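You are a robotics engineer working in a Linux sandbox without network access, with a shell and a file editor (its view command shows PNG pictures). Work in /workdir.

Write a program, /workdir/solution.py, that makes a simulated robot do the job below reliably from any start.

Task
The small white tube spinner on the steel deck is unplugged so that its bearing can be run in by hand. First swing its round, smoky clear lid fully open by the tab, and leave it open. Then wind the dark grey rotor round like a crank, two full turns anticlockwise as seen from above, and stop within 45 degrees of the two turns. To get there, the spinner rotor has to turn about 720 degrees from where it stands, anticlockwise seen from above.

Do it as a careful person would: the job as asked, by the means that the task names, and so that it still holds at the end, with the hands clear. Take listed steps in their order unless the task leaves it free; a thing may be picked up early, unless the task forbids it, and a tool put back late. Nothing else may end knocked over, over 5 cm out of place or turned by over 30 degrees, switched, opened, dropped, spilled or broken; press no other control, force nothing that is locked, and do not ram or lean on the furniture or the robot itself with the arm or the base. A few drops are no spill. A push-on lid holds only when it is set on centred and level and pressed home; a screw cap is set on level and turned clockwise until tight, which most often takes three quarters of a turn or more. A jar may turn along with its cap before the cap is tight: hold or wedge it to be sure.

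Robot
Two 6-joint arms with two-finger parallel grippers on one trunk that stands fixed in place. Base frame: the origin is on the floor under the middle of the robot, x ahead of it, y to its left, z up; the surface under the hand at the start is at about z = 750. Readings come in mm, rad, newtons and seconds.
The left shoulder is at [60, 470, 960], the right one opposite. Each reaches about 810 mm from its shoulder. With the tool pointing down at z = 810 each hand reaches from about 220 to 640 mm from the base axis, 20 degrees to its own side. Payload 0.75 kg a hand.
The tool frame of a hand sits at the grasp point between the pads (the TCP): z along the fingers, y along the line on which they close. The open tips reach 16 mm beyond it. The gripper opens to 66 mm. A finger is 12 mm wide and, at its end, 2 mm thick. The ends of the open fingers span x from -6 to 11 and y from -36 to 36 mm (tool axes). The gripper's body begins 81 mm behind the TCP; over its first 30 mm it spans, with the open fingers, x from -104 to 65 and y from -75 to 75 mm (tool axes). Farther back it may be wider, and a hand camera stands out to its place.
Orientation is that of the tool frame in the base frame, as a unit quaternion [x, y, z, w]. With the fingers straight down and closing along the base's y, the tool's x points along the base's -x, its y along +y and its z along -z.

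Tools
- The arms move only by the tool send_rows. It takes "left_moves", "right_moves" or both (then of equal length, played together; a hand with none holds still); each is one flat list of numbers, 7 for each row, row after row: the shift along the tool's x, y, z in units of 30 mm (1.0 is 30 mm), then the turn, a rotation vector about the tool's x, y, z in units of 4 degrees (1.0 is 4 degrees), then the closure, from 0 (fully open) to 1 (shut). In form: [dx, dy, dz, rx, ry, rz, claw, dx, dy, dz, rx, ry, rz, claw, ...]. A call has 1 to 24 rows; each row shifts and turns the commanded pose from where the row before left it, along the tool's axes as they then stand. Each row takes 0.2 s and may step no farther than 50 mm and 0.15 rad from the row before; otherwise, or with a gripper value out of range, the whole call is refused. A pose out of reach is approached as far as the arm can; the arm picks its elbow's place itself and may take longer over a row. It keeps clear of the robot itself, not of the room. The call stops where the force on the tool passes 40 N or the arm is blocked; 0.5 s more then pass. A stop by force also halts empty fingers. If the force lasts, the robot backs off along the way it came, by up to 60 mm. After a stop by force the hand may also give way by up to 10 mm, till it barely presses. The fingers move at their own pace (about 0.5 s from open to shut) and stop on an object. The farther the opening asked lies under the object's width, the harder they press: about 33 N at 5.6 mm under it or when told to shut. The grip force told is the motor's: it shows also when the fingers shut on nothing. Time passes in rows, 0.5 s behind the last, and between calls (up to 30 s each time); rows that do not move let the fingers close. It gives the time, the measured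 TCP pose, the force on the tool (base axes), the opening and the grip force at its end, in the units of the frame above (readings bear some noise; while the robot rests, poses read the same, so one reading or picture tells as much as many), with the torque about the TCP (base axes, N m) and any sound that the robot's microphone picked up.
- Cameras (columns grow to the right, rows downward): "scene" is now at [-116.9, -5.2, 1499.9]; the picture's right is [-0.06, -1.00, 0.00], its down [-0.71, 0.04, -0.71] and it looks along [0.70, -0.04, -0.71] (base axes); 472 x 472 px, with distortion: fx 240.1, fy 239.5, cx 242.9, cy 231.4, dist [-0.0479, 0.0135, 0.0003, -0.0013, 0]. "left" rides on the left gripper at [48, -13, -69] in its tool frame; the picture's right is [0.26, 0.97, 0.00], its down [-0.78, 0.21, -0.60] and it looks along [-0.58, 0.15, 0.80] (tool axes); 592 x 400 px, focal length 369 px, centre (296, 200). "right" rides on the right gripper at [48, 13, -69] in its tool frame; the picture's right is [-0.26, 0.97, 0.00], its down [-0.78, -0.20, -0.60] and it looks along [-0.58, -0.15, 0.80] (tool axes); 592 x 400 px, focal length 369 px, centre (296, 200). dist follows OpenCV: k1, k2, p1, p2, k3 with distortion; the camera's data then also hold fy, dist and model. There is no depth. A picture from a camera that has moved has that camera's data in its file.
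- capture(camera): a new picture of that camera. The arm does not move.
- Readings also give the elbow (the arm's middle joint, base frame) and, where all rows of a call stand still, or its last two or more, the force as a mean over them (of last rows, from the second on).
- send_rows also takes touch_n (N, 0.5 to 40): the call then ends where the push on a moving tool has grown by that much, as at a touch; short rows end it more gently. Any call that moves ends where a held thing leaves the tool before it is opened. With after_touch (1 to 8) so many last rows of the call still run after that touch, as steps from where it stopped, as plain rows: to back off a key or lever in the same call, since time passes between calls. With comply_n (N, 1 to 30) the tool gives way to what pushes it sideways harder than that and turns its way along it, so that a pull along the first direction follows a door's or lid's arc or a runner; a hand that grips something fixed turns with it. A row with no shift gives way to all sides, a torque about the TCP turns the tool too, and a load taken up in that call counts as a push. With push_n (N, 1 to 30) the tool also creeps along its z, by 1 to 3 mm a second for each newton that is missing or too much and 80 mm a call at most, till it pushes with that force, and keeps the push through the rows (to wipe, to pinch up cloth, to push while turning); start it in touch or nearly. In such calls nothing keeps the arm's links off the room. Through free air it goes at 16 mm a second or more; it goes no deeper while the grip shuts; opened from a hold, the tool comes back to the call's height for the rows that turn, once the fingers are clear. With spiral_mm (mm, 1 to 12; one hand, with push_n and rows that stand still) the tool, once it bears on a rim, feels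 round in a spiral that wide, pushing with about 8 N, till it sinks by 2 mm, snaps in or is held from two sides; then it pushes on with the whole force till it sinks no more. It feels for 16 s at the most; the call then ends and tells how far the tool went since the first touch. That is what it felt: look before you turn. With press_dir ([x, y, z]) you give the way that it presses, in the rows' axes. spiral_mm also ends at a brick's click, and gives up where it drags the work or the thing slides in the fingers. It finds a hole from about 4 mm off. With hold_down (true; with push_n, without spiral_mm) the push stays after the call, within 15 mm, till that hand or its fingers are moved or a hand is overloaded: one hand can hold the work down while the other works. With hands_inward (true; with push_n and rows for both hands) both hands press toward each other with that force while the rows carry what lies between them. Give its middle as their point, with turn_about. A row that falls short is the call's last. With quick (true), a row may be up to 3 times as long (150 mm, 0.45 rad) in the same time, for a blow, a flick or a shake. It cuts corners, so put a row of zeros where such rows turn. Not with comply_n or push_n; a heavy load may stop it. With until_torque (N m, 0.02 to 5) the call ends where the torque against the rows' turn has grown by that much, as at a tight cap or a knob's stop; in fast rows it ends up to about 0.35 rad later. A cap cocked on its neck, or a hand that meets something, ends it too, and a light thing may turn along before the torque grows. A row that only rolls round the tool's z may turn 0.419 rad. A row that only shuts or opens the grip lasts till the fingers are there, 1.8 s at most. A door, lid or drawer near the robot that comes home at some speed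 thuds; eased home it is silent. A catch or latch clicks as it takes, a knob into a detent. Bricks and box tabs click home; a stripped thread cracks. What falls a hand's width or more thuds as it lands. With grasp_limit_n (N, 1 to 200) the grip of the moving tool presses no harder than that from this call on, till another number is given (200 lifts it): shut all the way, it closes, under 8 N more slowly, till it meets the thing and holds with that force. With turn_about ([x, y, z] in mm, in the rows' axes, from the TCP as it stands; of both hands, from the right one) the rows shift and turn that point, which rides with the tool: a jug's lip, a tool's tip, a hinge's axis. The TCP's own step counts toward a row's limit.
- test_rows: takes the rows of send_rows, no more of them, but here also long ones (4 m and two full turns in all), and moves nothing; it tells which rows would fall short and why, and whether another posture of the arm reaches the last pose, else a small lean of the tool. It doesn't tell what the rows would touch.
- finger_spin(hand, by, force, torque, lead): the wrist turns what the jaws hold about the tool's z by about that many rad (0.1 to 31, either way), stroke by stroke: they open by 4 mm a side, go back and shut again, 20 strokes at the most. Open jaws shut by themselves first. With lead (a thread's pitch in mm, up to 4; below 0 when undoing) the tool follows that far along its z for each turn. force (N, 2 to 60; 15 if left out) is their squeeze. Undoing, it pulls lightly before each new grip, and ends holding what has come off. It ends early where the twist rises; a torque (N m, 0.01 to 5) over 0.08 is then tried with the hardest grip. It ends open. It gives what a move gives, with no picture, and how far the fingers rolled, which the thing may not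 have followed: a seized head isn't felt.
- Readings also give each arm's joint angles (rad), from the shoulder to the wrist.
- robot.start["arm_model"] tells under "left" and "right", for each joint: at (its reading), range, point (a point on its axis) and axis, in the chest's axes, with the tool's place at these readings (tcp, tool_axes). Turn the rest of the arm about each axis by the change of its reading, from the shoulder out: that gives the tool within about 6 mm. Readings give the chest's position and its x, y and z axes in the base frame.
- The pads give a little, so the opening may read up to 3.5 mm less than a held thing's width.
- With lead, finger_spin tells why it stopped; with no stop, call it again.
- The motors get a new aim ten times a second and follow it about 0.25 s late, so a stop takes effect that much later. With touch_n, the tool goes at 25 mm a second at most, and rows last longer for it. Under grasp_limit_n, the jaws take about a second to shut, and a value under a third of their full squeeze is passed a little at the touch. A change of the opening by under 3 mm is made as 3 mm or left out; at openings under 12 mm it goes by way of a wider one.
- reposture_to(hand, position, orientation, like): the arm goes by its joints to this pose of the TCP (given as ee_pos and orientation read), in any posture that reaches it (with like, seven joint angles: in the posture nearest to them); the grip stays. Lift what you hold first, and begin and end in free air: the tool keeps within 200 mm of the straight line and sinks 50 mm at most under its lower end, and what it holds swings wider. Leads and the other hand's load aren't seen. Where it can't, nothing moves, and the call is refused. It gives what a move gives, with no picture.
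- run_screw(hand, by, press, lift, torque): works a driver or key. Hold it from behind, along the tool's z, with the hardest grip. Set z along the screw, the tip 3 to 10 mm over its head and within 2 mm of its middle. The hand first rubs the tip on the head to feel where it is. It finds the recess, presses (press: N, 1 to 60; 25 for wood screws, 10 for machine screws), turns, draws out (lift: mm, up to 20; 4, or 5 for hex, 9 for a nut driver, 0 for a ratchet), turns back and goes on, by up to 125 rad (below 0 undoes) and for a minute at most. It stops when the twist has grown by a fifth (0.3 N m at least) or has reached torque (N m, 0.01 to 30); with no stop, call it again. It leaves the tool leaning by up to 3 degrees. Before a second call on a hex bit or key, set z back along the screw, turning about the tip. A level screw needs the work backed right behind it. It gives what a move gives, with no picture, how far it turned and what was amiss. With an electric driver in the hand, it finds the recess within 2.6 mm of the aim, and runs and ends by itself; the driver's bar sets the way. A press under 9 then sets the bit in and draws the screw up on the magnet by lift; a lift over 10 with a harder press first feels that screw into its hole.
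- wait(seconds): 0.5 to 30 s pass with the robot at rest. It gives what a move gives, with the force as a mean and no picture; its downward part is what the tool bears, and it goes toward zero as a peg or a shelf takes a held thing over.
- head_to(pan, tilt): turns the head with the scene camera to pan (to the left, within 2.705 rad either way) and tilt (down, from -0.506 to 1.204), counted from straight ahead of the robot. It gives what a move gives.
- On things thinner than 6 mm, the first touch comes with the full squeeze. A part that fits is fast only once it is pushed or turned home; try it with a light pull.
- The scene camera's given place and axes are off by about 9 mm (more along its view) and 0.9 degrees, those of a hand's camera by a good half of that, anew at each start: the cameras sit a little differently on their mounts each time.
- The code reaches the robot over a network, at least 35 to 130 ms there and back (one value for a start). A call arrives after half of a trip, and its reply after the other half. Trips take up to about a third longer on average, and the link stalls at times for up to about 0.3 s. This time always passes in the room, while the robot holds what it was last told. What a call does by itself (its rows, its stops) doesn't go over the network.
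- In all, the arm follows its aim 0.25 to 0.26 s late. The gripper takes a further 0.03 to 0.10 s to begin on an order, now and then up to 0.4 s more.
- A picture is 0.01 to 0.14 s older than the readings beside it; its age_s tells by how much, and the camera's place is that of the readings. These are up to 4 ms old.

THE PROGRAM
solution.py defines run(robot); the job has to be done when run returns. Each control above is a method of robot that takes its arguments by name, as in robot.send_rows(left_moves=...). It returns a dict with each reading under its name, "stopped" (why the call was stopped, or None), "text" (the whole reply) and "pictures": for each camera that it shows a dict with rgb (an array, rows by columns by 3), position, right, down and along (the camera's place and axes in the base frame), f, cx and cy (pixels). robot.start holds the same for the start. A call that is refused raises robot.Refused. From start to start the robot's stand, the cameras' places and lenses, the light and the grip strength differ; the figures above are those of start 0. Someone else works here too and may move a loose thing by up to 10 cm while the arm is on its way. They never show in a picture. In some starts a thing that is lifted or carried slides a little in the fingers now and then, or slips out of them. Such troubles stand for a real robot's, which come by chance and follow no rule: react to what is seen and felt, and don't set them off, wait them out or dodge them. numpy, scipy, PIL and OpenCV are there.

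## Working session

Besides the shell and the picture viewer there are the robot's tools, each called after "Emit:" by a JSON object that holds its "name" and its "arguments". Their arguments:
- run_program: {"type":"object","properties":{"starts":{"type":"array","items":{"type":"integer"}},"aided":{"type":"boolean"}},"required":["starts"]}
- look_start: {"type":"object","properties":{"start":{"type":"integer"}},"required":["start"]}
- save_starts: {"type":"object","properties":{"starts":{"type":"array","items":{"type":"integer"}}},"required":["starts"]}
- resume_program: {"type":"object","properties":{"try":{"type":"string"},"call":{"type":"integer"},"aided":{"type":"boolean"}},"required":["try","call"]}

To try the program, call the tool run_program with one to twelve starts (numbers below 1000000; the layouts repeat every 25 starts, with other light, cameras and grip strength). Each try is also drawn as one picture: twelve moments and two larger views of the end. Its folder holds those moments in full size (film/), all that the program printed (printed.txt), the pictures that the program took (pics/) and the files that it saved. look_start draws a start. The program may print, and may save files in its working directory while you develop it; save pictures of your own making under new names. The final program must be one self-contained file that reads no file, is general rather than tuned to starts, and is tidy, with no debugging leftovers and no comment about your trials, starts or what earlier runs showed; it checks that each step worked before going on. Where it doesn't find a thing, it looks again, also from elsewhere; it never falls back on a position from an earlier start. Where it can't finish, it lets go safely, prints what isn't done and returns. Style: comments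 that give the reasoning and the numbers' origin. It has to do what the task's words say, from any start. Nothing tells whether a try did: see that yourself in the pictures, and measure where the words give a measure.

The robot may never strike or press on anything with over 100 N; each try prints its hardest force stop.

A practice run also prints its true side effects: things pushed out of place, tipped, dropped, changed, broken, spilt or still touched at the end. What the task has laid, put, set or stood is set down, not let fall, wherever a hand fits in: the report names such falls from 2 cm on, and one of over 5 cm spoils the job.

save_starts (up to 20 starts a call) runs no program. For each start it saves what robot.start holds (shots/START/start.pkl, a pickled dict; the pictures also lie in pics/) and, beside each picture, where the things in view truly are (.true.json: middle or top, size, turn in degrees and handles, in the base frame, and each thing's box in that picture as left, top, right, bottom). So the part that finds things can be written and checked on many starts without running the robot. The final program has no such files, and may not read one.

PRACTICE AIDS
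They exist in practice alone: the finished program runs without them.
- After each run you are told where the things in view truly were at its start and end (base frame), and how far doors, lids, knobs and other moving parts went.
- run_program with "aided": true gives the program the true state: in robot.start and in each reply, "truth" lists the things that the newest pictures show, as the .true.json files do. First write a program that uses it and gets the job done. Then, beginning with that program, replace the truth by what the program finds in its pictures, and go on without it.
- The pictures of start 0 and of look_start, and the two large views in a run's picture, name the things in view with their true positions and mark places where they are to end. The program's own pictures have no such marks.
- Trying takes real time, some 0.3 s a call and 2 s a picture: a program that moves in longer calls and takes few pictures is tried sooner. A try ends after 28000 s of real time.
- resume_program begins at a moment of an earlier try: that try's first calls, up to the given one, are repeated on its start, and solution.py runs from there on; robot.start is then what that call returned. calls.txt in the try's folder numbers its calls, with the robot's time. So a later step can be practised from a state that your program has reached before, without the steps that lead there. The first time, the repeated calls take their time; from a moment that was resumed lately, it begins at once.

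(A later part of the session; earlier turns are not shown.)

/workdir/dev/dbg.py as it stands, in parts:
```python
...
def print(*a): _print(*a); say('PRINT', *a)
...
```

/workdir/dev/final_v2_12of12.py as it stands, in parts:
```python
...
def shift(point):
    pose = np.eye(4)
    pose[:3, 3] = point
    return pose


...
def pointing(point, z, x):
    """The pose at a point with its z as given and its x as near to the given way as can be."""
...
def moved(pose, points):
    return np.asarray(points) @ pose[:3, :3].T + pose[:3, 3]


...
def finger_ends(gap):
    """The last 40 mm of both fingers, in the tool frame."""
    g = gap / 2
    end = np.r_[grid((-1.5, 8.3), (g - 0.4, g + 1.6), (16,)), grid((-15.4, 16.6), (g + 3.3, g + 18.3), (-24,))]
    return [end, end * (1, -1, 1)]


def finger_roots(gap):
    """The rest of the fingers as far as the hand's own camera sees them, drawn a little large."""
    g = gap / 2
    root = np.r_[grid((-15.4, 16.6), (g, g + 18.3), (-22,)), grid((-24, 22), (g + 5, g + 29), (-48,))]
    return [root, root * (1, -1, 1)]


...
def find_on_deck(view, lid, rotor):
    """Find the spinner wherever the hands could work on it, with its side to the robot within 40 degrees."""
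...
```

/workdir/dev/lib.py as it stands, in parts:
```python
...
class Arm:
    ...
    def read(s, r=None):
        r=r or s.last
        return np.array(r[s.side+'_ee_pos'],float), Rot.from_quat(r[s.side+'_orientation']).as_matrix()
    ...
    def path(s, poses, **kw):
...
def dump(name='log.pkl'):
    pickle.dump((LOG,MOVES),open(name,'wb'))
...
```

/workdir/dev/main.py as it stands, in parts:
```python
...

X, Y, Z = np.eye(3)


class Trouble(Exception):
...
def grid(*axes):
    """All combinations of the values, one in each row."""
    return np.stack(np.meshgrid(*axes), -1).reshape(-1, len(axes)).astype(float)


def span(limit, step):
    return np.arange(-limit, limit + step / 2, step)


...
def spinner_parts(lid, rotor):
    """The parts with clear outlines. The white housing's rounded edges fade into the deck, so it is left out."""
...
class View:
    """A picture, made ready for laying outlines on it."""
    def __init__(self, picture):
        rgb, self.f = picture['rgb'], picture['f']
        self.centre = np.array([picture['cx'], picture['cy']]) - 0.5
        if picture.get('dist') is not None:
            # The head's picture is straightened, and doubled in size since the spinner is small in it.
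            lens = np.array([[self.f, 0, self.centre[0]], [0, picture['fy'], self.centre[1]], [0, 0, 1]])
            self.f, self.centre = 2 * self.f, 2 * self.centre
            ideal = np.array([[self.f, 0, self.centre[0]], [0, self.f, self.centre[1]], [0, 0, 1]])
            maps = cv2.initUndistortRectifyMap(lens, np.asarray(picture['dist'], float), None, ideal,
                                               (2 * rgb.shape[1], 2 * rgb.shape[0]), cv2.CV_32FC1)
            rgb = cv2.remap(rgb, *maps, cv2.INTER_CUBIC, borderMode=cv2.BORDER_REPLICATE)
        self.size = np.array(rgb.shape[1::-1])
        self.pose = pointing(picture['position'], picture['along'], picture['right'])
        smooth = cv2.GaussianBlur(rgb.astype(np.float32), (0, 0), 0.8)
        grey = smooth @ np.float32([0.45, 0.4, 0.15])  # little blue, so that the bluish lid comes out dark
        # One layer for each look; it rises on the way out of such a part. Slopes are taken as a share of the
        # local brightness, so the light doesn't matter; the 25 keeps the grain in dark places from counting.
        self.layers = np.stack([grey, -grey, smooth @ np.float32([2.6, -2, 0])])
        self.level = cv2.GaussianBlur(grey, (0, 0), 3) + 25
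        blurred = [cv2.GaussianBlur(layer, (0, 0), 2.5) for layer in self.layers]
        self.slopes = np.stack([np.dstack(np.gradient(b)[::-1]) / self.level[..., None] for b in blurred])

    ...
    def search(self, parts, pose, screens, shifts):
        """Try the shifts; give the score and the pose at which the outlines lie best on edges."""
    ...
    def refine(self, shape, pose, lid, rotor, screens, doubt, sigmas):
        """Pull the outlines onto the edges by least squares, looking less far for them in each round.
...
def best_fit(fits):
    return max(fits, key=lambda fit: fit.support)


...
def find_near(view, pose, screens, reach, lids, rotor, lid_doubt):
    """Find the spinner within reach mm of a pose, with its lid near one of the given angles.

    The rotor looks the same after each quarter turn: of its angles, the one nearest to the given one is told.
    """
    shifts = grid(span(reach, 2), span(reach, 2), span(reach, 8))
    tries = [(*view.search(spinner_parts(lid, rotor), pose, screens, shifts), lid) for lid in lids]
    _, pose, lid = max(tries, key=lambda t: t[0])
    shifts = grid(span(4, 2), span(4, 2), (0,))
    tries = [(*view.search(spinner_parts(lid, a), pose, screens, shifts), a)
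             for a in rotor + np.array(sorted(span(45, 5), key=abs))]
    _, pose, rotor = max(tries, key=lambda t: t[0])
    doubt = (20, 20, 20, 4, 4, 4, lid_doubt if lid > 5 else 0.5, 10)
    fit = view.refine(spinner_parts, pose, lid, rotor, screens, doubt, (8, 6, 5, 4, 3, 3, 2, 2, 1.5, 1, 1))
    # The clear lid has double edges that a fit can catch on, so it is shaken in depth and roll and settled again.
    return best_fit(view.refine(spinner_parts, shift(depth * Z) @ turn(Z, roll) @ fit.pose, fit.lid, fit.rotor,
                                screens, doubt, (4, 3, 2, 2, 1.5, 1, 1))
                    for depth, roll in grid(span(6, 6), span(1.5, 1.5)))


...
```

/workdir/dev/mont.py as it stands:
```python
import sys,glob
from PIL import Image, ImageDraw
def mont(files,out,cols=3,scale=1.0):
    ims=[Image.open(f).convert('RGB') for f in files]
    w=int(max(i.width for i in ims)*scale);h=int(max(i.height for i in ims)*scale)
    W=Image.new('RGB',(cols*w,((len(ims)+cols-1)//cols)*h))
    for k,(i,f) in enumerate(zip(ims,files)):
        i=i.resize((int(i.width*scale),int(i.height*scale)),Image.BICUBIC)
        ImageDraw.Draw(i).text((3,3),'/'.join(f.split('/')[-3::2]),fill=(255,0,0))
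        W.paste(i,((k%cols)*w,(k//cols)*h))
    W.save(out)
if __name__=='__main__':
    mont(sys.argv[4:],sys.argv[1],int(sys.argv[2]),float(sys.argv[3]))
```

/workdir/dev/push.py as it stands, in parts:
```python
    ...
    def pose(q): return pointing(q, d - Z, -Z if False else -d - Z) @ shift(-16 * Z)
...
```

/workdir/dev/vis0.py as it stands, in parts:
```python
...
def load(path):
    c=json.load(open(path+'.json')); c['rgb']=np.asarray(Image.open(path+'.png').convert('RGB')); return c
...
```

Emit:
{"name": "run_program", "arguments": {"starts": [201,208], "aided": true}}

```text
start 201: the program ran to its end; ended at 223 s after 147 calls; force stops 0; side effects: none; picture: runs/015_start201/film.png
truly, at the start (base frame, mm): spinner lid middle [450.0, 97.0, 861.0], turned to -0.0 degrees (shut 0.0, open 105.0); spinner rotor middle [450.0, 100.0, 825.0], turned to 0.0 degrees (shut 0.0, open 360.0); spin button middle [490.0, 2.0, 819.0], slid to -0.0 (shut 0.0, open 3.0); tube spinner middle [450.0, 75.0, 781.0], turned -90.0 degrees; tube cap middle [566.0, -62.0, 797.0], turned -112.0 degrees; tube spinner plug middle [390.0, 350.0, 769.0], turned -84.0 degrees; tube spinner cord middle [400.0, 260.0, 764.0]; sample tube middle [566.0, -62.0, 775.0], turned -112.0 degrees; tube cap middle [570.0, -151.0, 797.0], turned -75.0 degrees; tube cap middle [603.0, -78.0, 797.0], turned -90.0 degrees; sample tube middle [570.0, -151.0, 775.0], turned -75.0 degrees; tube cap middle [620.0, -59.0, 797.0], turned -88.0 degrees; sample tube middle [603.0, -78.0, 775.0], turned -90.0 degrees; tube cap middle [621.0, -95.0, 797.0], turned -101.0 degrees; tube cap middle [557.0, -253.0, 797.0], turned -120.0 degrees; tube cap middle [622.0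, -113.0, 797.0], turned -64.0 degrees
truly, at the end (base frame, mm): spinner lid middle [449.0, 230.0, 873.0], turned to 105.0 degrees (shut 0.0, open 105.0); spinner rotor middle [450.0, 100.0, 825.0], turned to 715.4 degrees (shut 0.0, open 360.0); tube spinner plug middle [390.0, 350.0, 769.0], turned -84.0 degrees; tube spinner cord middle [399.0, 260.0, 764.0]; tube spinner middle [450.0, 75.0, 781.0], turned -90.0 degrees; tube cap middle [557.0, -253.0, 797.0], turned -120.0 degrees; sample tube middle [557.0, -253.0, 775.0], turned -120.0 degrees; tube cap middle [570.0, -151.0, 797.0], turned -75.0 degrees; spin button middle [490.0, 2.0, 819.0], slid to -0.0 (shut 0.0, open 3.0); tube cap middle [611.0, -258.0, 797.0], turned -83.0 degrees; sample tube middle [570.0, -151.0, 775.0], turned -75.0 degrees; tube cap middle [603.0, -347.0, 797.0], turned -96.0 degrees; tube rack middle [580.0, -300.0, 763.0], turned -95.0 degrees; tube cap middle [566.0, -62.0, 797.0], turned -112.0 degrees; expired sample tube middle [611.0, -258.0, 775.0], turned -83.0 degrees; sample tube middle [603.0, -347.0, 775.0], turned -96.0 degrees
truly, parts that move: spinner lid turns from 0 (shut) to 105 (open) degrees: -0 at the start, -0 to 105 on the way, 105 at the end; spinner rotor turns from 0 (shut) to 360 (open) degrees: 0 at the start, 0 to 715.4 on the way, 715.4 at the end; spin button slides from 0 (shut) to 3 (open) mm: -0 at the start, -0 to -0 on the way, -0 at the end; mixer start button slides from 0 (shut) to 3 (open) mm: -0 at the start, -0 to -0 on the way, -0 at the end; vortexer mode dial turns from 0 (shut) to 90 (open) degrees: 0 at the start, 0 to 0 on the way, 0 at the end; vortexer cup slides from 0 (shut) to 3 (open) mm: -0 at the start, -0 to -0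 on the way, -0 at the end; mixer platform hood turns from 0 (shut) to 140 (open) degrees: -0 at the start, -0 to -0 on the way, -0 at the end; mixer platform slides from -5 (shut) to 5 (open) mm: 0 at the start, 0 to 0 on the way, 0 at the end
Done: the lid is fully open and the rotor is wound by 716 degrees.

start 208: the program ran to its end; ended at 295 s after 181 calls; force stops 0; side effects: none; picture: runs/015_start208/film.png
truly, at the start (base frame, mm): spinner lid middle [450.0, 47.0, 861.0], turned to -0.0 degrees (shut 0.0, open 105.0); spinner rotor middle [450.0, 50.0, 825.0], turned to 0.0 degrees (shut 0.0, open 360.0); spin button middle [490.0, -48.0, 819.0], slid to -0.0 (shut 0.0, open 3.0); tube spinner middle [450.0, 25.0, 781.0], turned -90.0 degrees; tube spinner cord middle [400.0, 210.0, 764.0]; tube spinner plug middle [390.0, 300.0, 769.0], turned -84.0 degrees; tube cap middle [566.0, -112.0, 797.0], turned -112.0 degrees; sample tube middle [566.0, -112.0, 775.0], turned -112.0 degrees; tube cap middle [570.0, -201.0, 797.0], turned -75.0 degrees; tube cap middle [603.0, -128.0, 797.0], turned -90.0 degrees; sample tube middle [570.0, -201.0, 775.0], turned -75.0 degrees; tube cap middle [620.0, -109.0, 797.0], turned -88.0 degrees; sample tube middle [603.0, -128.0, 775.0], turned -90.0 degrees; tube cap middle [621.0, -145.0, 797.0], turned -101.0 degrees; tube cap middle [557.0, -303.0, 797.0], turned -120.0 degrees; tube cap middle [622.0, -163.0, 797.0], turned -64.0 degrees
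truly, at the end (base frame, mm): spinner lid middle [449.0, 180.0, 873.0], turned to 105.0 degrees (shut 0.0, open 105.0); spinner rotor middle [450.0, 51.0, 825.0], turned to 723.5 degrees (shut 0.0, open 360.0); tube spinner plug middle [390.0, 300.0, 769.0], turned -84.0 degrees; tube spinner cord middle [399.0, 211.0, 764.0]; tube cap middle [557.0, -303.0, 797.0], turned -120.0 degrees; spin button middle [491.0, -47.0, 819.0], slid to -0.0 (shut 0.0, open 3.0); tube spinner middle [450.0, 26.0, 781.0], turned -89.0 degrees; tube cap middle [570.0, -201.0, 797.0], turned -75.0 degrees; sample tube middle [557.0, -303.0, 775.0], turned -120.0 degrees; sample tube middle [570.0, -201.0, 775.0], turned -75.0 degrees; tube cap middle [566.0, -112.0, 797.0], turned -112.0 degrees; mixer platform hood middle [536.0, 531.0, 872.0], turned to -0.0 degrees (shut 0.0, open 140.0); tube cap middle [611.0, -308.0, 797.0], turned -83.0 degrees; sample tube middle [566.0, -112.0, 775.0], turned -112.0 degrees; tube rack middle [580.0, -350.0, 763.0], turned -95.0 degrees; tube cap middle [603.0, -128.0, 797.0], turned -90.0 degrees
truly, parts that move: spinner lid turns from 0 (shut) to 105 (open) degrees: -0 at the start, -0 to 105 on the way, 105 at the end; spinner rotor turns from 0 (shut) to 360 (open) degrees: 0 at the start, 0 to 723.5 on the way, 723.5 at the end; spin button slides from 0 (shut) to 3 (open) mm: -0 at the start, -0 to -0 on the way, -0 at the end; mixer start button slides from 0 (shut) to 3 (open) mm: -0 at the start, -0 to -0 on the way, -0 at the end; mixer platform hood turns from 0 (shut) to 140 (open) degrees: -0 at the start, -0 to -0 on the way, -0 at the end; vortexer mode dial turns from 0 (shut) to 90 (open) degrees: 0 at the start, 0 to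 0 on the way, 0 at the end; vortexer cup slides from 0 (shut) to 3 (open) mm: -0 at the start, -0 to -0 on the way, -0 at the end; mixer platform slides from -5 (shut) to 5 (open) mm: 0 at the start, 0 to 0 on the way, 0 at the end
Backing off: the right camera does not find the spinner.
Done: the lid is fully open and the rotor is wound by 723 degrees.
```

```bash
cd /workdir; cp dev/final_v2_12of12.py solution.py; for s in 201 208; do echo == $s; grep -E "fit s|PRINT|look" runs/015_start$s/log.txt | cut -c1-128 | awk '/fit s/{printf "%s", substr($0,1,100); next} /look/{print " |", $2, substr($0, index($0,"moved"), 24); next} {print ""; print}' ; done
```

```text
== 201
#4 fit s=0.93 [38 61  0] [40 66  0] lid 0.0 rotor 0.0 TRUE lid -0.0 rotor 0.0 at [450.0, 100.0, 812.#7 fit s=0.73 [ 30 143   0] [ 72 164   0] lid 0.5 rotor 0.0 TRUE lid -0.0 rotor 0.0 at [450.0, 100.0 | left moved [ -0.9  -0.7 -10.8
#9 fit s=0.50 [34 91  0] [ 84 165   0] lid 0.1 rotor 0.0 TRUE lid -0.0 rotor 0.0 at [450.0, 100.0, 8 | left moved [5.3 6.3 1.9] yaw 
#11 fit s=0.57 [ 81 119   0] [133 215   0] lid -0.1 rotor 0.0 TRUE lid -0.0 rotor 0.0 at [450.0, 100 | left moved [-0.6 -2.6 -0. ] y
#25 fit s=0.83 [ 56 136  58] [ 66 167  66] lid 100.6 rotor 0.1 TRUE lid 100.5 rotor -0.0 at [450.0,  | left moved [6.5 5.1 1.8] yaw 
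#27 fit s=0.72 [ 27 136  18] [ 39 189  22] lid 102.1 rotor 0.7 TRUE lid 100.5 rotor -0.0 at [450.0,  | left moved [ 1.9 -6.5  2.2] y
#35 fit s=0.71 [ 46 125  33] [ 63 186  37] lid 104.8 rotor 0.1 TRUE lid 105.0 rotor 0.0 at [450.0, 1 | left moved [-4.6  6.5 -3. ] y
#41 fit s=0.95 [71 58 75] [72 63 79] lid 103.8 rotor 0.3 TRUE lid 105.0 rotor 0.0 at [450.0, 100.0, #43 fit s=0.69 [59 63 88] [113  94  99] lid 104.6 rotor -0.3 TRUE lid 105.0 rotor 0.0 at [450.0, 100 | left moved [ 0.8 -5.4  4.6] y
#46 fit s=0.84 [130  78 101] [149 103 117] lid 105.1 rotor 0.1 TRUE lid 105.0 rotor 0.0 at [450.0, 1 | right moved [ -1.6 -10.1   3.8
#48 fit s=0.90 [101  90  96] [101 122  96] lid 104.6 rotor -0.2 TRUE lid 105.0 rotor 0.0 at [450.0,  | left moved [-2.1 -4.4 -4.4] y
#52 fit s=0.94 [126  50 152] [126  65 158] lid 105.3 rotor -0.2 TRUE lid 105.0 rotor 0.0 at [450.0,  | left moved [0.4 1.9 0. ] yaw 
#57 fit s=0.90 [ 98 125 115] [ 98 164 115] lid 104.9 rotor -0.2 TRUE lid 105.0 rotor 0.0 at [450.0,  | left moved [-0.4 -0.6 -0.9] y
#60 fit s=0.94 [184  35 136] [188  45 143] lid 105.7 rotor -0.1 TRUE lid 105.0 rotor 0.0 at [450.0,  | left moved [ 0.  -0.5  2.5] y
#66 fit s=0.86 [111  25  62] [131  31  68] lid 104.5 rotor 17.7 TRUE lid 105.0 rotor 17.8 at [450.0, | right moved [-0.1 -0.5 -0.5] y
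#69 fit s=0.90 [116  26  48] [124  32  55] lid 104.5 rotor 45.2 TRUE lid 105.0 rotor 45.2 at [450.0, | right moved [ 0.   0.6 -0.9] y
#72 fit s=0.89 [124  29  55] [142  33  58] lid 104.6 rotor 75.8 TRUE lid 105.0 rotor 76.7 at [450.0, | right moved [ 0.3 -0.5  0.7] y
#75 fit s=0.89 [130  18  50] [144  24  56] lid 104.5 rotor 101.6 TRUE lid 105.0 rotor 101.4 at [450. | right moved [-0.2 -0.4  0.1] y
#78 fit s=0.82 [120  13  47] [149  19  51] lid 104.5 rotor 139.0 TRUE lid 105.0 rotor 139.3 at [450. | right moved [-0.3  0.9 -0.6] y
#81 fit s=0.86 [121  22  71] [146  27  77] lid 104.5 rotor 178.8 TRUE lid 105.0 rotor 178.7 at [450. | right moved [ 0.4 -0.8  0.6] y
#84 fit s=0.85 [115  18  99] [139  27 107] lid 104.5 rotor 200.8 TRUE lid 105.0 rotor 201.0 at [450. | right moved [-0.   0.3 -0.3] y
#87 fit s=0.88 [130  29  90] [150  37  95] lid 104.5 rotor 231.6 TRUE lid 105.0 rotor 231.5 at [450. | right moved [-0.3  0.3 -0.9] y
#90 fit s=0.89 [126  33  96] [143  38 104] lid 104.6 rotor 261.3 TRUE lid 105.0 rotor 261.1 at [450. | right moved [ 0.4 -0.4  1.4] y
#93 fit s=0.90 [129  30  87] [144  37  93] lid 104.5 rotor 283.4 TRUE lid 105.0 rotor 283.3 at [450. | right moved [-0.4  0.3 -0.2] y
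#96 fit s=0.88 [130  27  69] [146  34  76] lid 104.5 rotor 313.0 TRUE lid 105.0 rotor 312.8 at [450. | right moved [ 0.3  0.4 -1. ] y
#99 fit s=0.88 [130  33  61] [146  39  70] lid 104.5 rotor 341.8 TRUE lid 105.0 rotor 342.5 at [450. | right moved [-0.  -0.4  0.9] y
#102 fit s=0.84 [112  25  56] [131  32  67] lid 104.5 rotor 378.1 TRUE lid 105.0 rotor 378.1 at [450 | right moved [ 0.1 -0.1  0.3] y
#105 fit s=0.57 [76 19 21] [120  30  54] lid 104.7 rotor 395.4 TRUE lid 105.0 rotor 407.1 at [450.0, | right moved [-1.   8.8 -8. ] y
#108 fit s=0.86 [115  25  55] [139  31  58] lid 104.6 rotor 437.2 TRUE lid 105.0 rotor 437.9 at [450 | right moved [ 1.1 -9.2  8. ] y
#111 fit s=0.87 [125  20  64] [145  26  70] lid 104.6 rotor 460.8 TRUE lid 105.0 rotor 461.4 at [450 | right moved [-0.2 -0.1  0.5] y
#114 fit s=0.89 [134  13  57] [149  20  60] lid 104.5 rotor 496.0 TRUE lid 105.0 rotor 496.7 at [450 | right moved [-0.2  0.9 -1.2] y
#117 fit s=0.93 [136  24  73] [143  28  80] lid 104.5 rotor 534.4 TRUE lid 105.0 rotor 534.5 at [450 | right moved [ 0.3 -0.9  0.5] y
#120 fit s=0.92 [133  23 102] [141  30 110] lid 104.5 rotor 557.8 TRUE lid 105.0 rotor 558.0 at [450 | right moved [-0.   0.3 -0.3] y
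#123 fit s=0.89 [130  31  90] [149  39  94] lid 104.5 rotor 587.6 TRUE lid 105.0 rotor 587.4 at [450 | right moved [-0.1  0.3 -0.5] y
#126 fit s=0.91 [136  31  94] [144  36 106] lid 104.6 rotor 622.4 TRUE lid 105.0 rotor 622.4 at [450 | right moved [ 0.1 -0.3  0.4] y
#129 fit s=0.88 [120  29  91] [142  35  96] lid 104.5 rotor 644.6 TRUE lid 105.0 rotor 644.5 at [450 | right moved [-0.2 -0.   0.8] y
#132 fit s=0.91 [132  29  70] [145  35  74] lid 104.5 rotor 670.7 TRUE lid 105.0 rotor 670.5 at [450 | right moved [-0.1  0.3 -1.1] y
#135 fit s=0.87 [120  35  71] [143  40  76] lid 104.6 rotor 706.2 TRUE lid 105.0 rotor 706.2 at [450 | right moved [ 0.2 -0.2  0.7] y
#138 fit s=0.90 [131  32  71] [140  36  83] lid 104.6 rotor 715.7 TRUE lid 105.0 rotor 715.3 at [450 | right moved [-0.   0.1 -0.5] y
#142 fit s=0.75 [68 72 97] [114  96 104] lid 104.5 rotor 715.5 TRUE lid 105.0 rotor 715.4 at [450.0, | left moved [4.3 1.1 1. ] yaw 

PRINT Done: the lid is fully open and the rotor is wound by 716 degrees.
== 208
#4 fit s=0.93 [39 60  0] [41 65  0] lid 0.2 rotor 0.0 TRUE lid -0.0 rotor 0.0 at [450.0, 50.0, 812.0#7 fit s=0.89 [61 93  0] [ 63 111   0] lid -0.1 rotor 0.0 TRUE lid -0.0 rotor 0.0 at [450.0, 50.0, 8 | left moved [46.7 26.9  3.2] y
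#9 fit s=0.69 [90 98  0] [ 93 180   0] lid 0.2 rotor 0.0 TRUE lid -0.0 rotor 0.0 at [450.0, 50.0, 81 | left moved [-9.9 -2.6 -0.6] y
#11 fit s=0.73 [122 147   0] [128 237   0] lid -0.2 rotor 0.0 TRUE lid -0.0 rotor 0.0 at [450.0, 50. | left moved [-0.3 -5.6  1.5] y
#25 fit s=0.70 [63 93 64] [ 71 170  71] lid 105.3 rotor -0.2 TRUE lid 104.8 rotor 0.0 at [450.0, 50. | left moved [21.2  4.   5.6] y
#27 fit s=0.84 [ 70 131  69] [ 73 172  76] lid 104.8 rotor 0.1 TRUE lid 104.8 rotor 0.0 at [450.0, 5 | left moved [ 0.2 -0.4  0.4] y
#29 fit s=0.75 [ 38 135  25] [ 45 188  30] lid 104.8 rotor -0.3 TRUE lid 104.8 rotor 0.0 at [450.0,  | left moved [ 2.9 -6.4  0.3] y
#37 fit s=0.74 [ 55 122  64] [ 75 185  67] lid 105.2 rotor 0.5 TRUE lid 105.0 rotor 0.1 at [450.0, 5 | left moved [-2.1  3.8 -0.2] y
#43 fit s=0.97 [69 58 77] [70 62 79] lid 104.3 rotor 0.7 TRUE lid 105.0 rotor 0.1 at [450.0, 51.0, 8#45 fit s=0.84 [88 69 97] [109  91 102] lid 103.7 rotor 0.5 TRUE lid 105.0 rotor 0.1 at [450.0, 51.0 | left moved [38.2 12.2 -5.3] y
#48 fit s=0.80 [135  57  99] [152  94 117] lid 104.5 rotor 0.1 TRUE lid 105.0 rotor 0.1 at [450.0, 5 | right moved [ 31.3 -11.    4.8
#50 fit s=0.93 [131 103  99] [134 125  99] lid 104.4 rotor -0.1 TRUE lid 105.0 rotor 0.1 at [450.0,  | left moved [-10.6  -9.8   7.3
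#54 fit s=0.96 [108  22 166] [109  26 173] lid 104.1 rotor -0.8 TRUE lid 105.0 rotor 0.1 at [450.0,  | left moved [ 3.6  6.  -4.7] y
#59 fit s=0.93 [ 99 144 135] [ 99 173 136] lid 104.8 rotor -0.1 TRUE lid 105.0 rotor 0.1 at [450.0,  | left moved [-2.9 -2.5  4.9] y
#62 fit s=0.96 [175  89 136] [175 100 141] lid 105.3 rotor -0.1 TRUE lid 105.0 rotor 0.1 at [450.0,  | left moved [ 0.6 -0.7 -1.9] y
#68 fit s=0.90 [129  34  55] [137  38  68] lid 103.6 rotor 18.6 TRUE lid 105.0 rotor 18.3 at [450.0, | right moved [ 0.3  0.2 -1.2] y
#71 fit s=0.95 [123  29  51] [126  33  56] lid 103.7 rotor 45.8 TRUE lid 105.0 rotor 46.1 at [450.0, | right moved [-0.   0.3  0.2] y
#74 fit s=0.89 [134  30  42] [146  37  49] lid 103.6 rotor 68.8 TRUE lid 105.0 rotor 69.6 at [450.0, | right moved [ 0.1 -0.2 -0.1] y
#77 fit s=0.90 [144  19  33] [153  23  41] lid 103.7 rotor 96.8 TRUE lid 105.0 rotor 97.3 at [450.0, | right moved [-0.5 -0.4  0.6] y
#80 fit s=0.91 [142  17  44] [155  20  47] lid 103.7 rotor 131.2 TRUE lid 105.0 rotor 131.2 at [450. | right moved [ 0.4  0.2 -1.3] y
#83 fit s=0.91 [137  33  59] [147  37  68] lid 103.7 rotor 170.0 TRUE lid 105.0 rotor 170.1 at [450. | right moved [-0.3  0.   0.7] y
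#86 fit s=0.92 [136  37  89] [145  41 100] lid 103.7 rotor 200.0 TRUE lid 105.0 rotor 200.0 at [450. | right moved [ 0.3  0.2 -0.4] y
#89 fit s=0.91 [142  35  89] [155  41  95] lid 103.6 rotor 232.3 TRUE lid 105.0 rotor 232.3 at [450. | right moved [ 0.1 -0.  -0.4] y
#92 fit s=0.90 [143  38  90] [149  44 107] lid 103.6 rotor 259.1 TRUE lid 105.0 rotor 259.0 at [450. | right moved [-0.2 -0.1  0.4] y
#95 fit s=0.93 [141  35  86] [149  40  94] lid 103.6 rotor 284.7 TRUE lid 105.0 rotor 284.5 at [450. | right moved [-0.2 -0.1  0.3] y
#98 fit s=0.90 [143  32  69] [153  40  78] lid 103.4 rotor 309.9 TRUE lid 105.0 rotor 309.6 at [450. | right moved [ 0.1  0.2 -1. ] y
#101 fit s=0.89 [143  36  59] [151  43  73] lid 103.6 rotor 343.5 TRUE lid 105.0 rotor 343.4 at [450 | right moved [-0.  -0.1  0.8] y
#104 fit s=0.55 [87 14 31] [132  41  66] lid 104.1 rotor 360.9 TRUE lid 105.0 rotor 377.8 at [450.0, | right moved [-1.7  7.5  2.4] y
#107 fit s=0.90 [121  24  50] [127  32  55] lid 103.7 rotor 404.9 TRUE lid 105.0 rotor 404.7 at [450 | right moved [ 1.5 -7.1 -2.6] y
#110 fit s=0.91 [136  32  36] [146  36  43] lid 103.8 rotor 429.9 TRUE lid 105.0 rotor 430.2 at [450 | right moved [ 0.3 -0.4 -0.1] y
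#113 fit s=0.90 [140  20  28] [150  24  34] lid 103.7 rotor 459.0 TRUE lid 105.0 rotor 459.3 at [450 | right moved [-0.2 -0.4  1.3] y
#116 fit s=0.90 [141  16  36] [155  19  40] lid 103.7 rotor 496.0 TRUE lid 105.0 rotor 497.0 at [450 | right moved [ 0.4  0.3 -1.6] y
#119 fit s=0.93 [141  32  63] [148  36  69] lid 103.7 rotor 532.1 TRUE lid 105.0 rotor 531.8 at [450 | right moved [-0.3 -0.1  1.3] y
#122 fit s=0.92 [138  37  90] [146  42 101] lid 103.7 rotor 557.5 TRUE lid 105.0 rotor 557.5 at [450 | right moved [ 0.2  0.1 -0.4] y
#125 fit s=0.44 [91 19 25] [143  52 110] lid 103.9 rotor 607.1 TRUE lid 105.0 rotor 592.6 at [450.0,
PRINT Backing off: the right camera does not find the spinner.
#132 fit s=0.97 [78 56 77] [78 62 78] lid 104.0 rotor 592.3 TRUE lid 105.0 rotor 592.6 at [450.0, 51#134 fit s=0.84 [ 87  71 101] [104  93 112] lid 104.9 rotor 592.0 TRUE lid 105.0 rotor 592.6 at [450 | left moved [34.5 13.3  0.4] y
#137 fit s=0.81 [135  56  87] [156  87 101] lid 105.4 rotor 592.6 TRUE lid 105.0 rotor 592.6 at [450 | right moved [ 31.9 -11.1   3.8
#139 fit s=0.91 [135 102  78] [140 129  78] lid 104.6 rotor 592.5 TRUE lid 105.0 rotor 592.6 at [450 | left moved [ -6.5 -11.4   1.5
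#143 fit s=0.95 [122  50 165] [122  62 172] lid 105.1 rotor 592.3 TRUE lid 105.0 rotor 592.6 at [450 | left moved [ 3.1  5.  -4.4] y
#148 fit s=0.90 [ 59 139 115] [ 59 158 130] lid 104.3 rotor 591.8 TRUE lid 105.0 rotor 592.6 at [450 | left moved [-1.9  0.5  2.9] y
#151 fit s=0.96 [152 115 117] [154 123 123] lid 104.9 rotor 592.5 TRUE lid 105.0 rotor 592.6 at [450 | left moved [-0.2 -2.4  0.7] y
#157 fit s=0.92 [146  37  65] [154  44  72] lid 104.8 rotor 606.3 TRUE lid 105.0 rotor 606.1 at [450 | right moved [ 0.2  0.1 -0.2] y
#160 fit s=0.87 [133  36  50] [140  42  68] lid 104.8 rotor 640.1 TRUE lid 105.0 rotor 641.8 at [450 | right moved [-0.2 -0.2  0.6] y
#163 fit s=0.91 [123  28  58] [126  33  70] lid 104.9 rotor 668.2 TRUE lid 105.0 rotor 668.0 at [450 | right moved [ 0.   0.3 -0.9] y
#166 fit s=0.89 [134  29  43] [142  38  52] lid 104.8 rotor 690.3 TRUE lid 105.0 rotor 690.6 at [450 | right moved [0.1 0.1 0.1] yaw 
#169 fit s=0.92 [141  28  35] [148  32  41] lid 104.9 rotor 708.7 TRUE lid 105.0 rotor 709.4 at [450 | right moved [ 0.1 -0.3  0.3] y
#172 fit s=0.92 [139  25  35] [149  29  38] lid 104.8 rotor 717.4 TRUE lid 105.0 rotor 718.2 at [450 | right moved [-0.2 -0.1  0.7] y
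#176 fit s=0.82 [98 77 94] [120 109  99] lid 105.0 rotor 723.3 TRUE lid 105.0 rotor 723.5 at [450.0, | left moved [ 3.2  6.2 -0.5] y

PRINT Done: the lid is fully open and the rotor is wound by 723 degrees.
```

```bash
cd /workdir; P=runs/015_start201; Q=runs/015_start208; python3 dev/mont.py /tmp/a.png 3 0.9 $P/fit_007.jpg $P/fit_009.jpg $P/fit_011.jpg $P/fit_105.jpg $Q/fit_104.jpg $Q/fit_125.jpg
```

```text
(no output)
```

View /tmp/a.png

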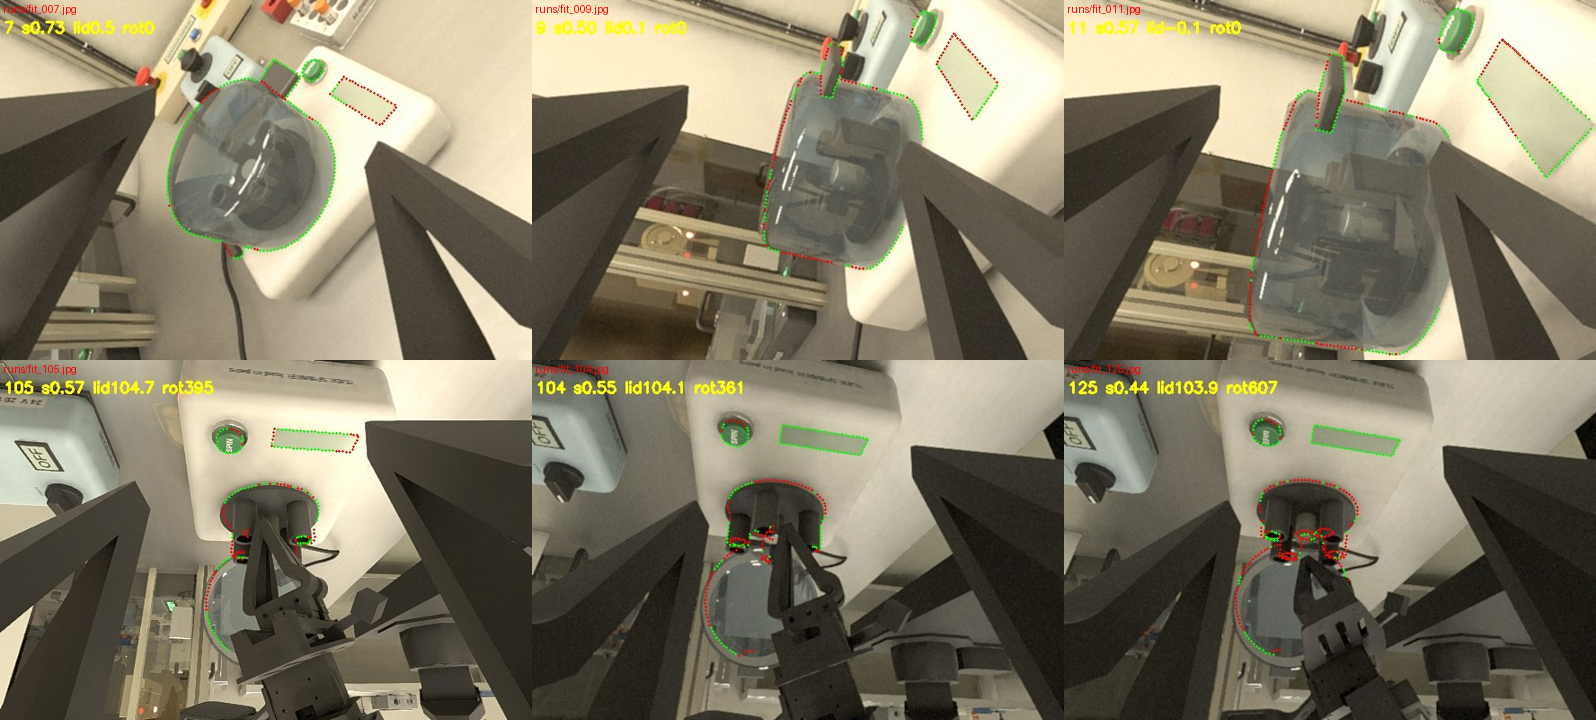

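```bash
cd /workdir; cp dev/main.py dev/main_new.py; python3 - <<'E'
p='dev/main_new.py'; s=open(p).read()
a=s[s.index("    shifts = grid(span(reach, 2), span(reach, 2), span(reach, 8))"):s.index("    # The clear lid has double edges")]
b='''    shifts = grid(span(reach, 2), span(reach, 2), span(reach, 8))
    tries = [(*view.search(spinner_parts(lid, rotor), pose, screens, shifts), lid) for lid in lids]
    _, searched, lid = max(tries, key=lambda t: t[0])
    doubt = (20, 20, 20, 4, 4, 4, lid_doubt if lid > 5 else 0.5, 10)

    def settled(start):
        tries = [(*view.search(spinner_parts(lid, a), start, screens, grid(span(4, 2), span(4, 2), (0,))), a)
                 for a in rotor + np.array(sorted(span(45, 5), key=abs))]
        _, start, angle = max(tries, key=lambda t: t[0])
        return view.refine(spinner_parts, start, lid, angle, screens, doubt, (8, 6, 5, 4, 3, 3, 2, 2, 1.5, 1, 1))

    # A rotor that has turned can draw the search off, so the pose as given gets its chance too.
    fit = best_fit([settled(searched), settled(pose)])
'''
s=s.replace(a,b)
s=s.replace("smooth @ np.float32([2.6, -2, 0])","smooth @ np.float32(GREENS)").replace("X, Y, Z = np.eye(3)\n","X, Y, Z = np.eye(3)\nGREENS=[2.6,-2,0]\n")
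open(p,'w').write(s)
E
cat > dev/t_eval.py <<'E'
import sys,pickle,glob,time,importlib,numpy as np
sys.path.insert(0,'/workdir/dev')
M=importlib.import_module(sys.argv[1]); tag=sys.argv[2]
if len(sys.argv)>3: M.GREENS=eval(sys.argv[3])
rows=[]; t0=time.time()
for d in sorted(glob.glob('/workdir/runs/01[0235]_*')):
    st,C,F=pickle.load(open(d+'/log.pkl','rb')); N=pickle.load(open(d+'/near.pkl','rb'))
    T={}; k=0
    for n,a,fit in N:
        while k<n:
            for x in C[k][2].get('truth') or []: T[x['name']]=x
            k+=1
        view=M.View(list(C[n-1][2]['pictures'].values())[0]); f=M.find_near(view,*a)
        dp=np.linalg.norm((np.linalg.inv(fit['pose'])@f.pose)[:3,3])
        rows.append((d.split('/')[-1],n,len(a[1]),a[2],fit['support'],f.support,f.lid-T['spinner lid']['now'],f.rotor-T['spinner rotor']['now'],f.found[2],dp,a[5],T['spinner lid']['now']))
pickle.dump(rows,open(f'/tmp/ev_{tag}.pkl','wb')); print(tag,len(rows),'looks',round(time.time()-t0),'s')
E
cat > dev/t_show.py <<'E'
import sys,pickle,numpy as np
for tag in sys.argv[1:]:
    R=pickle.load(open(f'/tmp/ev_{tag}.pkl','rb'))
    R=[r for r in R if not (r[0][:3] in('012','013') and r[4]<0.45)]
    s=np.array([r[5] for r in R]); w=[r for r in R if r[2]>4]; e=np.abs([r[7] for r in w])
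    le=np.array([r[6] for r in R if r[10]>1 and r[11]>95])
    print(tag,'support lowest',np.sort(s)[:10].round(2),'median',np.median(s).round(2),'| watch rotor err top',np.sort(e)[-5:].round(1),'| lid err',np.sort(le)[[0,1,2,-3,-2,-1]].round(1))
    print('   moved vs logged >3mm:',[(r[0],r[1],round(r[9],1),round(r[4],2),round(r[5],2)) for r in R if r[9]>3])
E
export OMP_NUM_THREADS=1 OPENBLAS_NUM_THREADS=1
python3 dev/t_eval.py main_new two '[2.6,-2,0]' & python3 dev/t_eval.py main_new two3 '[3,-2,0]'; wait; python3 dev/t_show.py two two3
```

```text
Still running in the background as job /tmp/bash_jobs.1000/bae37680e88b (pid 4789).
```

```bash
cat /tmp/bash_jobs.1000/bae37680e88b/stdout /tmp/bash_jobs.1000/bae37680e88b/stderr
```

```text
two 579 looks 645 s
two3 579 looks 650 s
two support lowest [0.51 0.54 0.57 0.58 0.61 0.66 0.66 0.66 0.67 0.67] median 0.88 | watch rotor err top [1.3 1.4 1.5 1.9 2.4] | lid err [-4.3 -3.8 -2.3  2.8  3.   3.2]
   moved vs logged >3mm: [('012_start3', 103, np.float64(7.5), np.float64(0.77), np.float64(0.76)), ('012_start5', 33, np.float64(7.1), np.float64(0.58), np.float64(0.58)), ('012_start5', 46, np.float64(3.9), np.float64(0.57), np.float64(0.7)), ('015_start201', 105, np.float64(11.4), np.float64(0.57), np.float64(0.87)), ('015_start208', 104, np.float64(6.6), np.float64(0.55), np.float64(0.91)), ('015_start208', 125, np.float64(6.5), np.float64(0.44), np.float64(0.9))]
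two3 support lowest [0.54 0.58 0.61 0.61 0.66 0.66 0.66 0.66 0.66 0.67] median 0.88 | watch rotor err top [1.3 1.4 1.5 1.9 2.4] | lid err [-4.3 -4.1 -3.9  2.8  3.   3.2]
   moved vs logged >3mm: [('010_start3', 114, np.float64(6.3), np.float64(0.85), np.float64(0.85)), ('010_start6', 80, np.float64(3.8), np.float64(0.78), np.float64(0.78)), ('012_start3', 103, np.float64(7.5), np.float64(0.77), np.float64(0.76)), ('012_start5', 33, np.float64(8.3), np.float64(0.58), np.float64(0.58)), ('012_start5', 46, np.float64(3.9), np.float64(0.57), np.float64(0.7)), ('012_start5', 83, np.float64(3.4), np.float64(0.77), np.float64(0.78)), ('012_start5', 116, np.float64(5.8), np.float64(0.84), np.float64(0.84)), ('013_start11', 153, np.float64(6.7), np.float64(0.82), np.float64(0.82)), ('015_start201', 105, np.float64(11.4), np.float64(0.57), np.float64(0.88)), ('015_start208', 104, np.float64(6.6), np.float64(0.55), np.float64(0.9)), ('015_start208', 125, np.float64(6.5), np.float64(0.44), np.float64(0.9))]
```

```bash
cd /workdir; python3 - <<'E'
import pickle
for tag in('two','two3'):
    R=pickle.load(open(f'/tmp/ev_{tag}.pkl','rb'))
    print(tag,[(r[0],r[1],r[3],round(float(r[6]),1)) for r in R if r[10]>1 and r[11]>95 and abs(r[6])>1.9 and r[4]>.45])
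    print('  low',[(r[0],r[1],round(float(r[5]),2)) for r in R if r[5]<.67 and r[4]>.45])
E
cat > dev/t_eval2.py <<'E'
import sys,glob,json,numpy as np
from PIL import Image
sys.path.insert(0,'/workdir/dev')
import main_new as M
from main_new import *
M.GREENS=eval(sys.argv[1])
def pic(f):
    j=json.load(open(f[:-3]+'json')); j['rgb']=np.array(Image.open(f).convert('RGB')); return j
mount=pointing((48,-13,-69),(-0.58,0.15,0.80),(0.26,0.97,0))
screens=[moved(inv(mount),s) for s in finger_ends(66)+finger_roots(66)]
for d in sorted(glob.glob('/workdir/runs/01[14]_*')):
    n=int(d.split('start')[-1])%25; C=(500,0) if n in(0,3,6) else (450,100) if n in (1,4,7,9) else (450,50)
    T=shift((*C,812)); out=[]
    S=sorted(glob.glob(d+'/pics/*_scene.png'))[1:]
    for f,lid in((S[0],0),(S[-1],105)):
        v=View(pic(f)); fit=find_on_deck(v,lid,0)
        out.append('head %.2f/%.0f'%(fit.support,norm((v.pose@fit.pose)[:2,3]-C)))
    for f in [f for f in sorted(glob.glob(d+'/pics/*_left.png'))[1:4] if f<S[1]]:
        v=View(pic(f)); fit=find_near(v,inv(v.pose)@T,screens,32,[0],0,.5)
        out.append('%.2f'%fit.support)
    print(d.split('/')[-1].ljust(14),' '.join(out),flush=True)
E
export OMP_NUM_THREADS=1 OPENBLAS_NUM_THREADS=1
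python3 dev/t_eval2.py '[2.6,-2,0]' > /tmp/e1.txt 2>&1 & python3 dev/t_eval2.py '[3,-2,0]' > /tmp/e2.txt 2>&1; wait; paste /tmp/e1.txt /tmp/e2.txt
```

```text
two [('010_start13', 48, 56, -2.3), ('010_start4', 141, 16, -4.3), ('010_start4', 164, 32, 2.4), ('010_start6', 27, 32, 3.0), ('010_start6', 39, 32, 3.2), ('010_start6', 50, 56, -3.8), ('010_start9', 35, 32, 2.1), ('010_start9', 163, 32, 2.8), ('012_start4', 55, 32, 2.0), ('013_start7', 43, 32, 2.2)]
  low [('010_start3', 9, 0.67), ('010_start4', 154, 0.66), ('010_start9', 154, 0.67), ('012_start3', 27, 0.67), ('012_start3', 41, 0.66), ('012_start4', 47, 0.61), ('012_start5', 33, 0.58), ('013_start11', 19, 0.66), ('013_start6', 17, 0.54), ('015_start201', 9, 0.51), ('015_start201', 11, 0.57)]
two3 [('010_start13', 48, 56, -2.5), ('010_start13', 143, 16, -2.9), ('010_start4', 141, 16, -4.3), ('010_start4', 164, 32, 2.4), ('010_start6', 27, 32, 3.0), ('010_start6', 39, 32, 3.2), ('010_start6', 50, 56, -3.9), ('010_start6', 83, 56, -4.1), ('010_start9', 35, 32, 2.1), ('010_start9', 163, 32, 2.8), ('012_start4', 55, 32, 2.0), ('013_start7', 43, 32, 2.2)]
  low [('010_start4', 154, 0.66), ('010_start9', 154, 0.67), ('012_start3', 27, 0.66), ('012_start3', 41, 0.66), ('012_start4', 47, 0.61), ('012_start5', 33, 0.58), ('013_start11', 19, 0.66), ('013_start6', 17, 0.54), ('015_start201', 9, 0.61), ('015_start201', 11, 0.66)]
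011_start128   head 0.97/6 head 0.95/7 0.89 0.77 0.80	011_start128   head 0.97/6 head 0.95/7 0.89 0.77 0.80
011_start129   head 0.96/23 head 0.95/22 0.90 0.88 0.72	011_start129   head 0.96/23 head 0.95/22 0.90 0.88 0.72
011_start130   head 0.94/25 head 0.97/21 0.92 0.72 0.74	011_start130   head 0.94/25 head 0.97/21 0.91 0.71 0.74
011_start25    head 0.92/9 head 0.86/9 0.89 0.80 0.78	011_start25    head 0.92/9 head 0.89/9 0.89 0.80 0.78
011_start26    head 0.97/11 head 0.97/11 0.86 0.65 0.70	011_start26    head 0.97/11 head 0.97/11 0.86 0.64 0.70
011_start27    head 0.95/7 head 0.95/6 0.81 0.69 0.74	011_start27    head 0.95/6 head 0.94/6 0.81 0.69 0.74
014_start200   head 0.94/15 head 0.94/14 0.85 0.72 0.74	014_start200   head 0.95/15 head 0.95/14 0.85 0.72 0.74
014_start201   head 0.93/10 head 0.94/9 0.74 0.49	014_start201   head 0.96/10 head 0.95/9 0.80 0.61
014_start208   head 0.96/25 head 0.94/35 0.29 0.70 0.71	014_start208   head 0.96/25 head 0.70/36 0.25 0.67 0.71
014_start303   head 0.94/21 head 0.94/20 0.89 0.77 0.79	014_start303   head 0.95/21 head 0.94/20 0.89 0.77 0.80
014_start304   head 0.92/12 head 0.95/13 0.90 0.65 0.63	014_start304   head 0.92/12 head 0.95/13 0.90 0.65 0.62
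014_start310   head 0.95/10 head 0.97/8 0.88 0.68 0.57	014_start310   head 0.95/10 head 0.97/8 0.88 0.68 0.65
014_start406   head 0.94/14 head 0.95/12 0.89 0.70 0.70	014_start406   head 0.94/14 head 0.95/12 0.89 0.70 0.70
014_start407   head 0.94/9 head 0.97/11 0.89 0.71 0.70	014_start407   head 0.94/9 head 0.97/11 0.89 0.71 0.70
014_start415   head 0.95/18 head 0.97/23 0.88 0.75 0.34	014_start415   head 0.95/18 head 0.97/23 0.88 0.74 0.34
014_start5009  head 0.96/10 head 0.95/9 0.88 0.71 0.74	014_start5009  head 0.96/10 head 0.95/9 0.88 0.71 0.74
014_start5020  head 0.96/21 head 0.95/24 0.86 0.66 0.39	014_start5020  head 0.95/22 head 0.95/24 0.86 0.67 0.39
014_start5025  head 0.96/11 head 0.94/13 0.90 0.78 0.73	014_start5025  head 0.96/11 head 0.94/13 0.90 0.78 0.73
```

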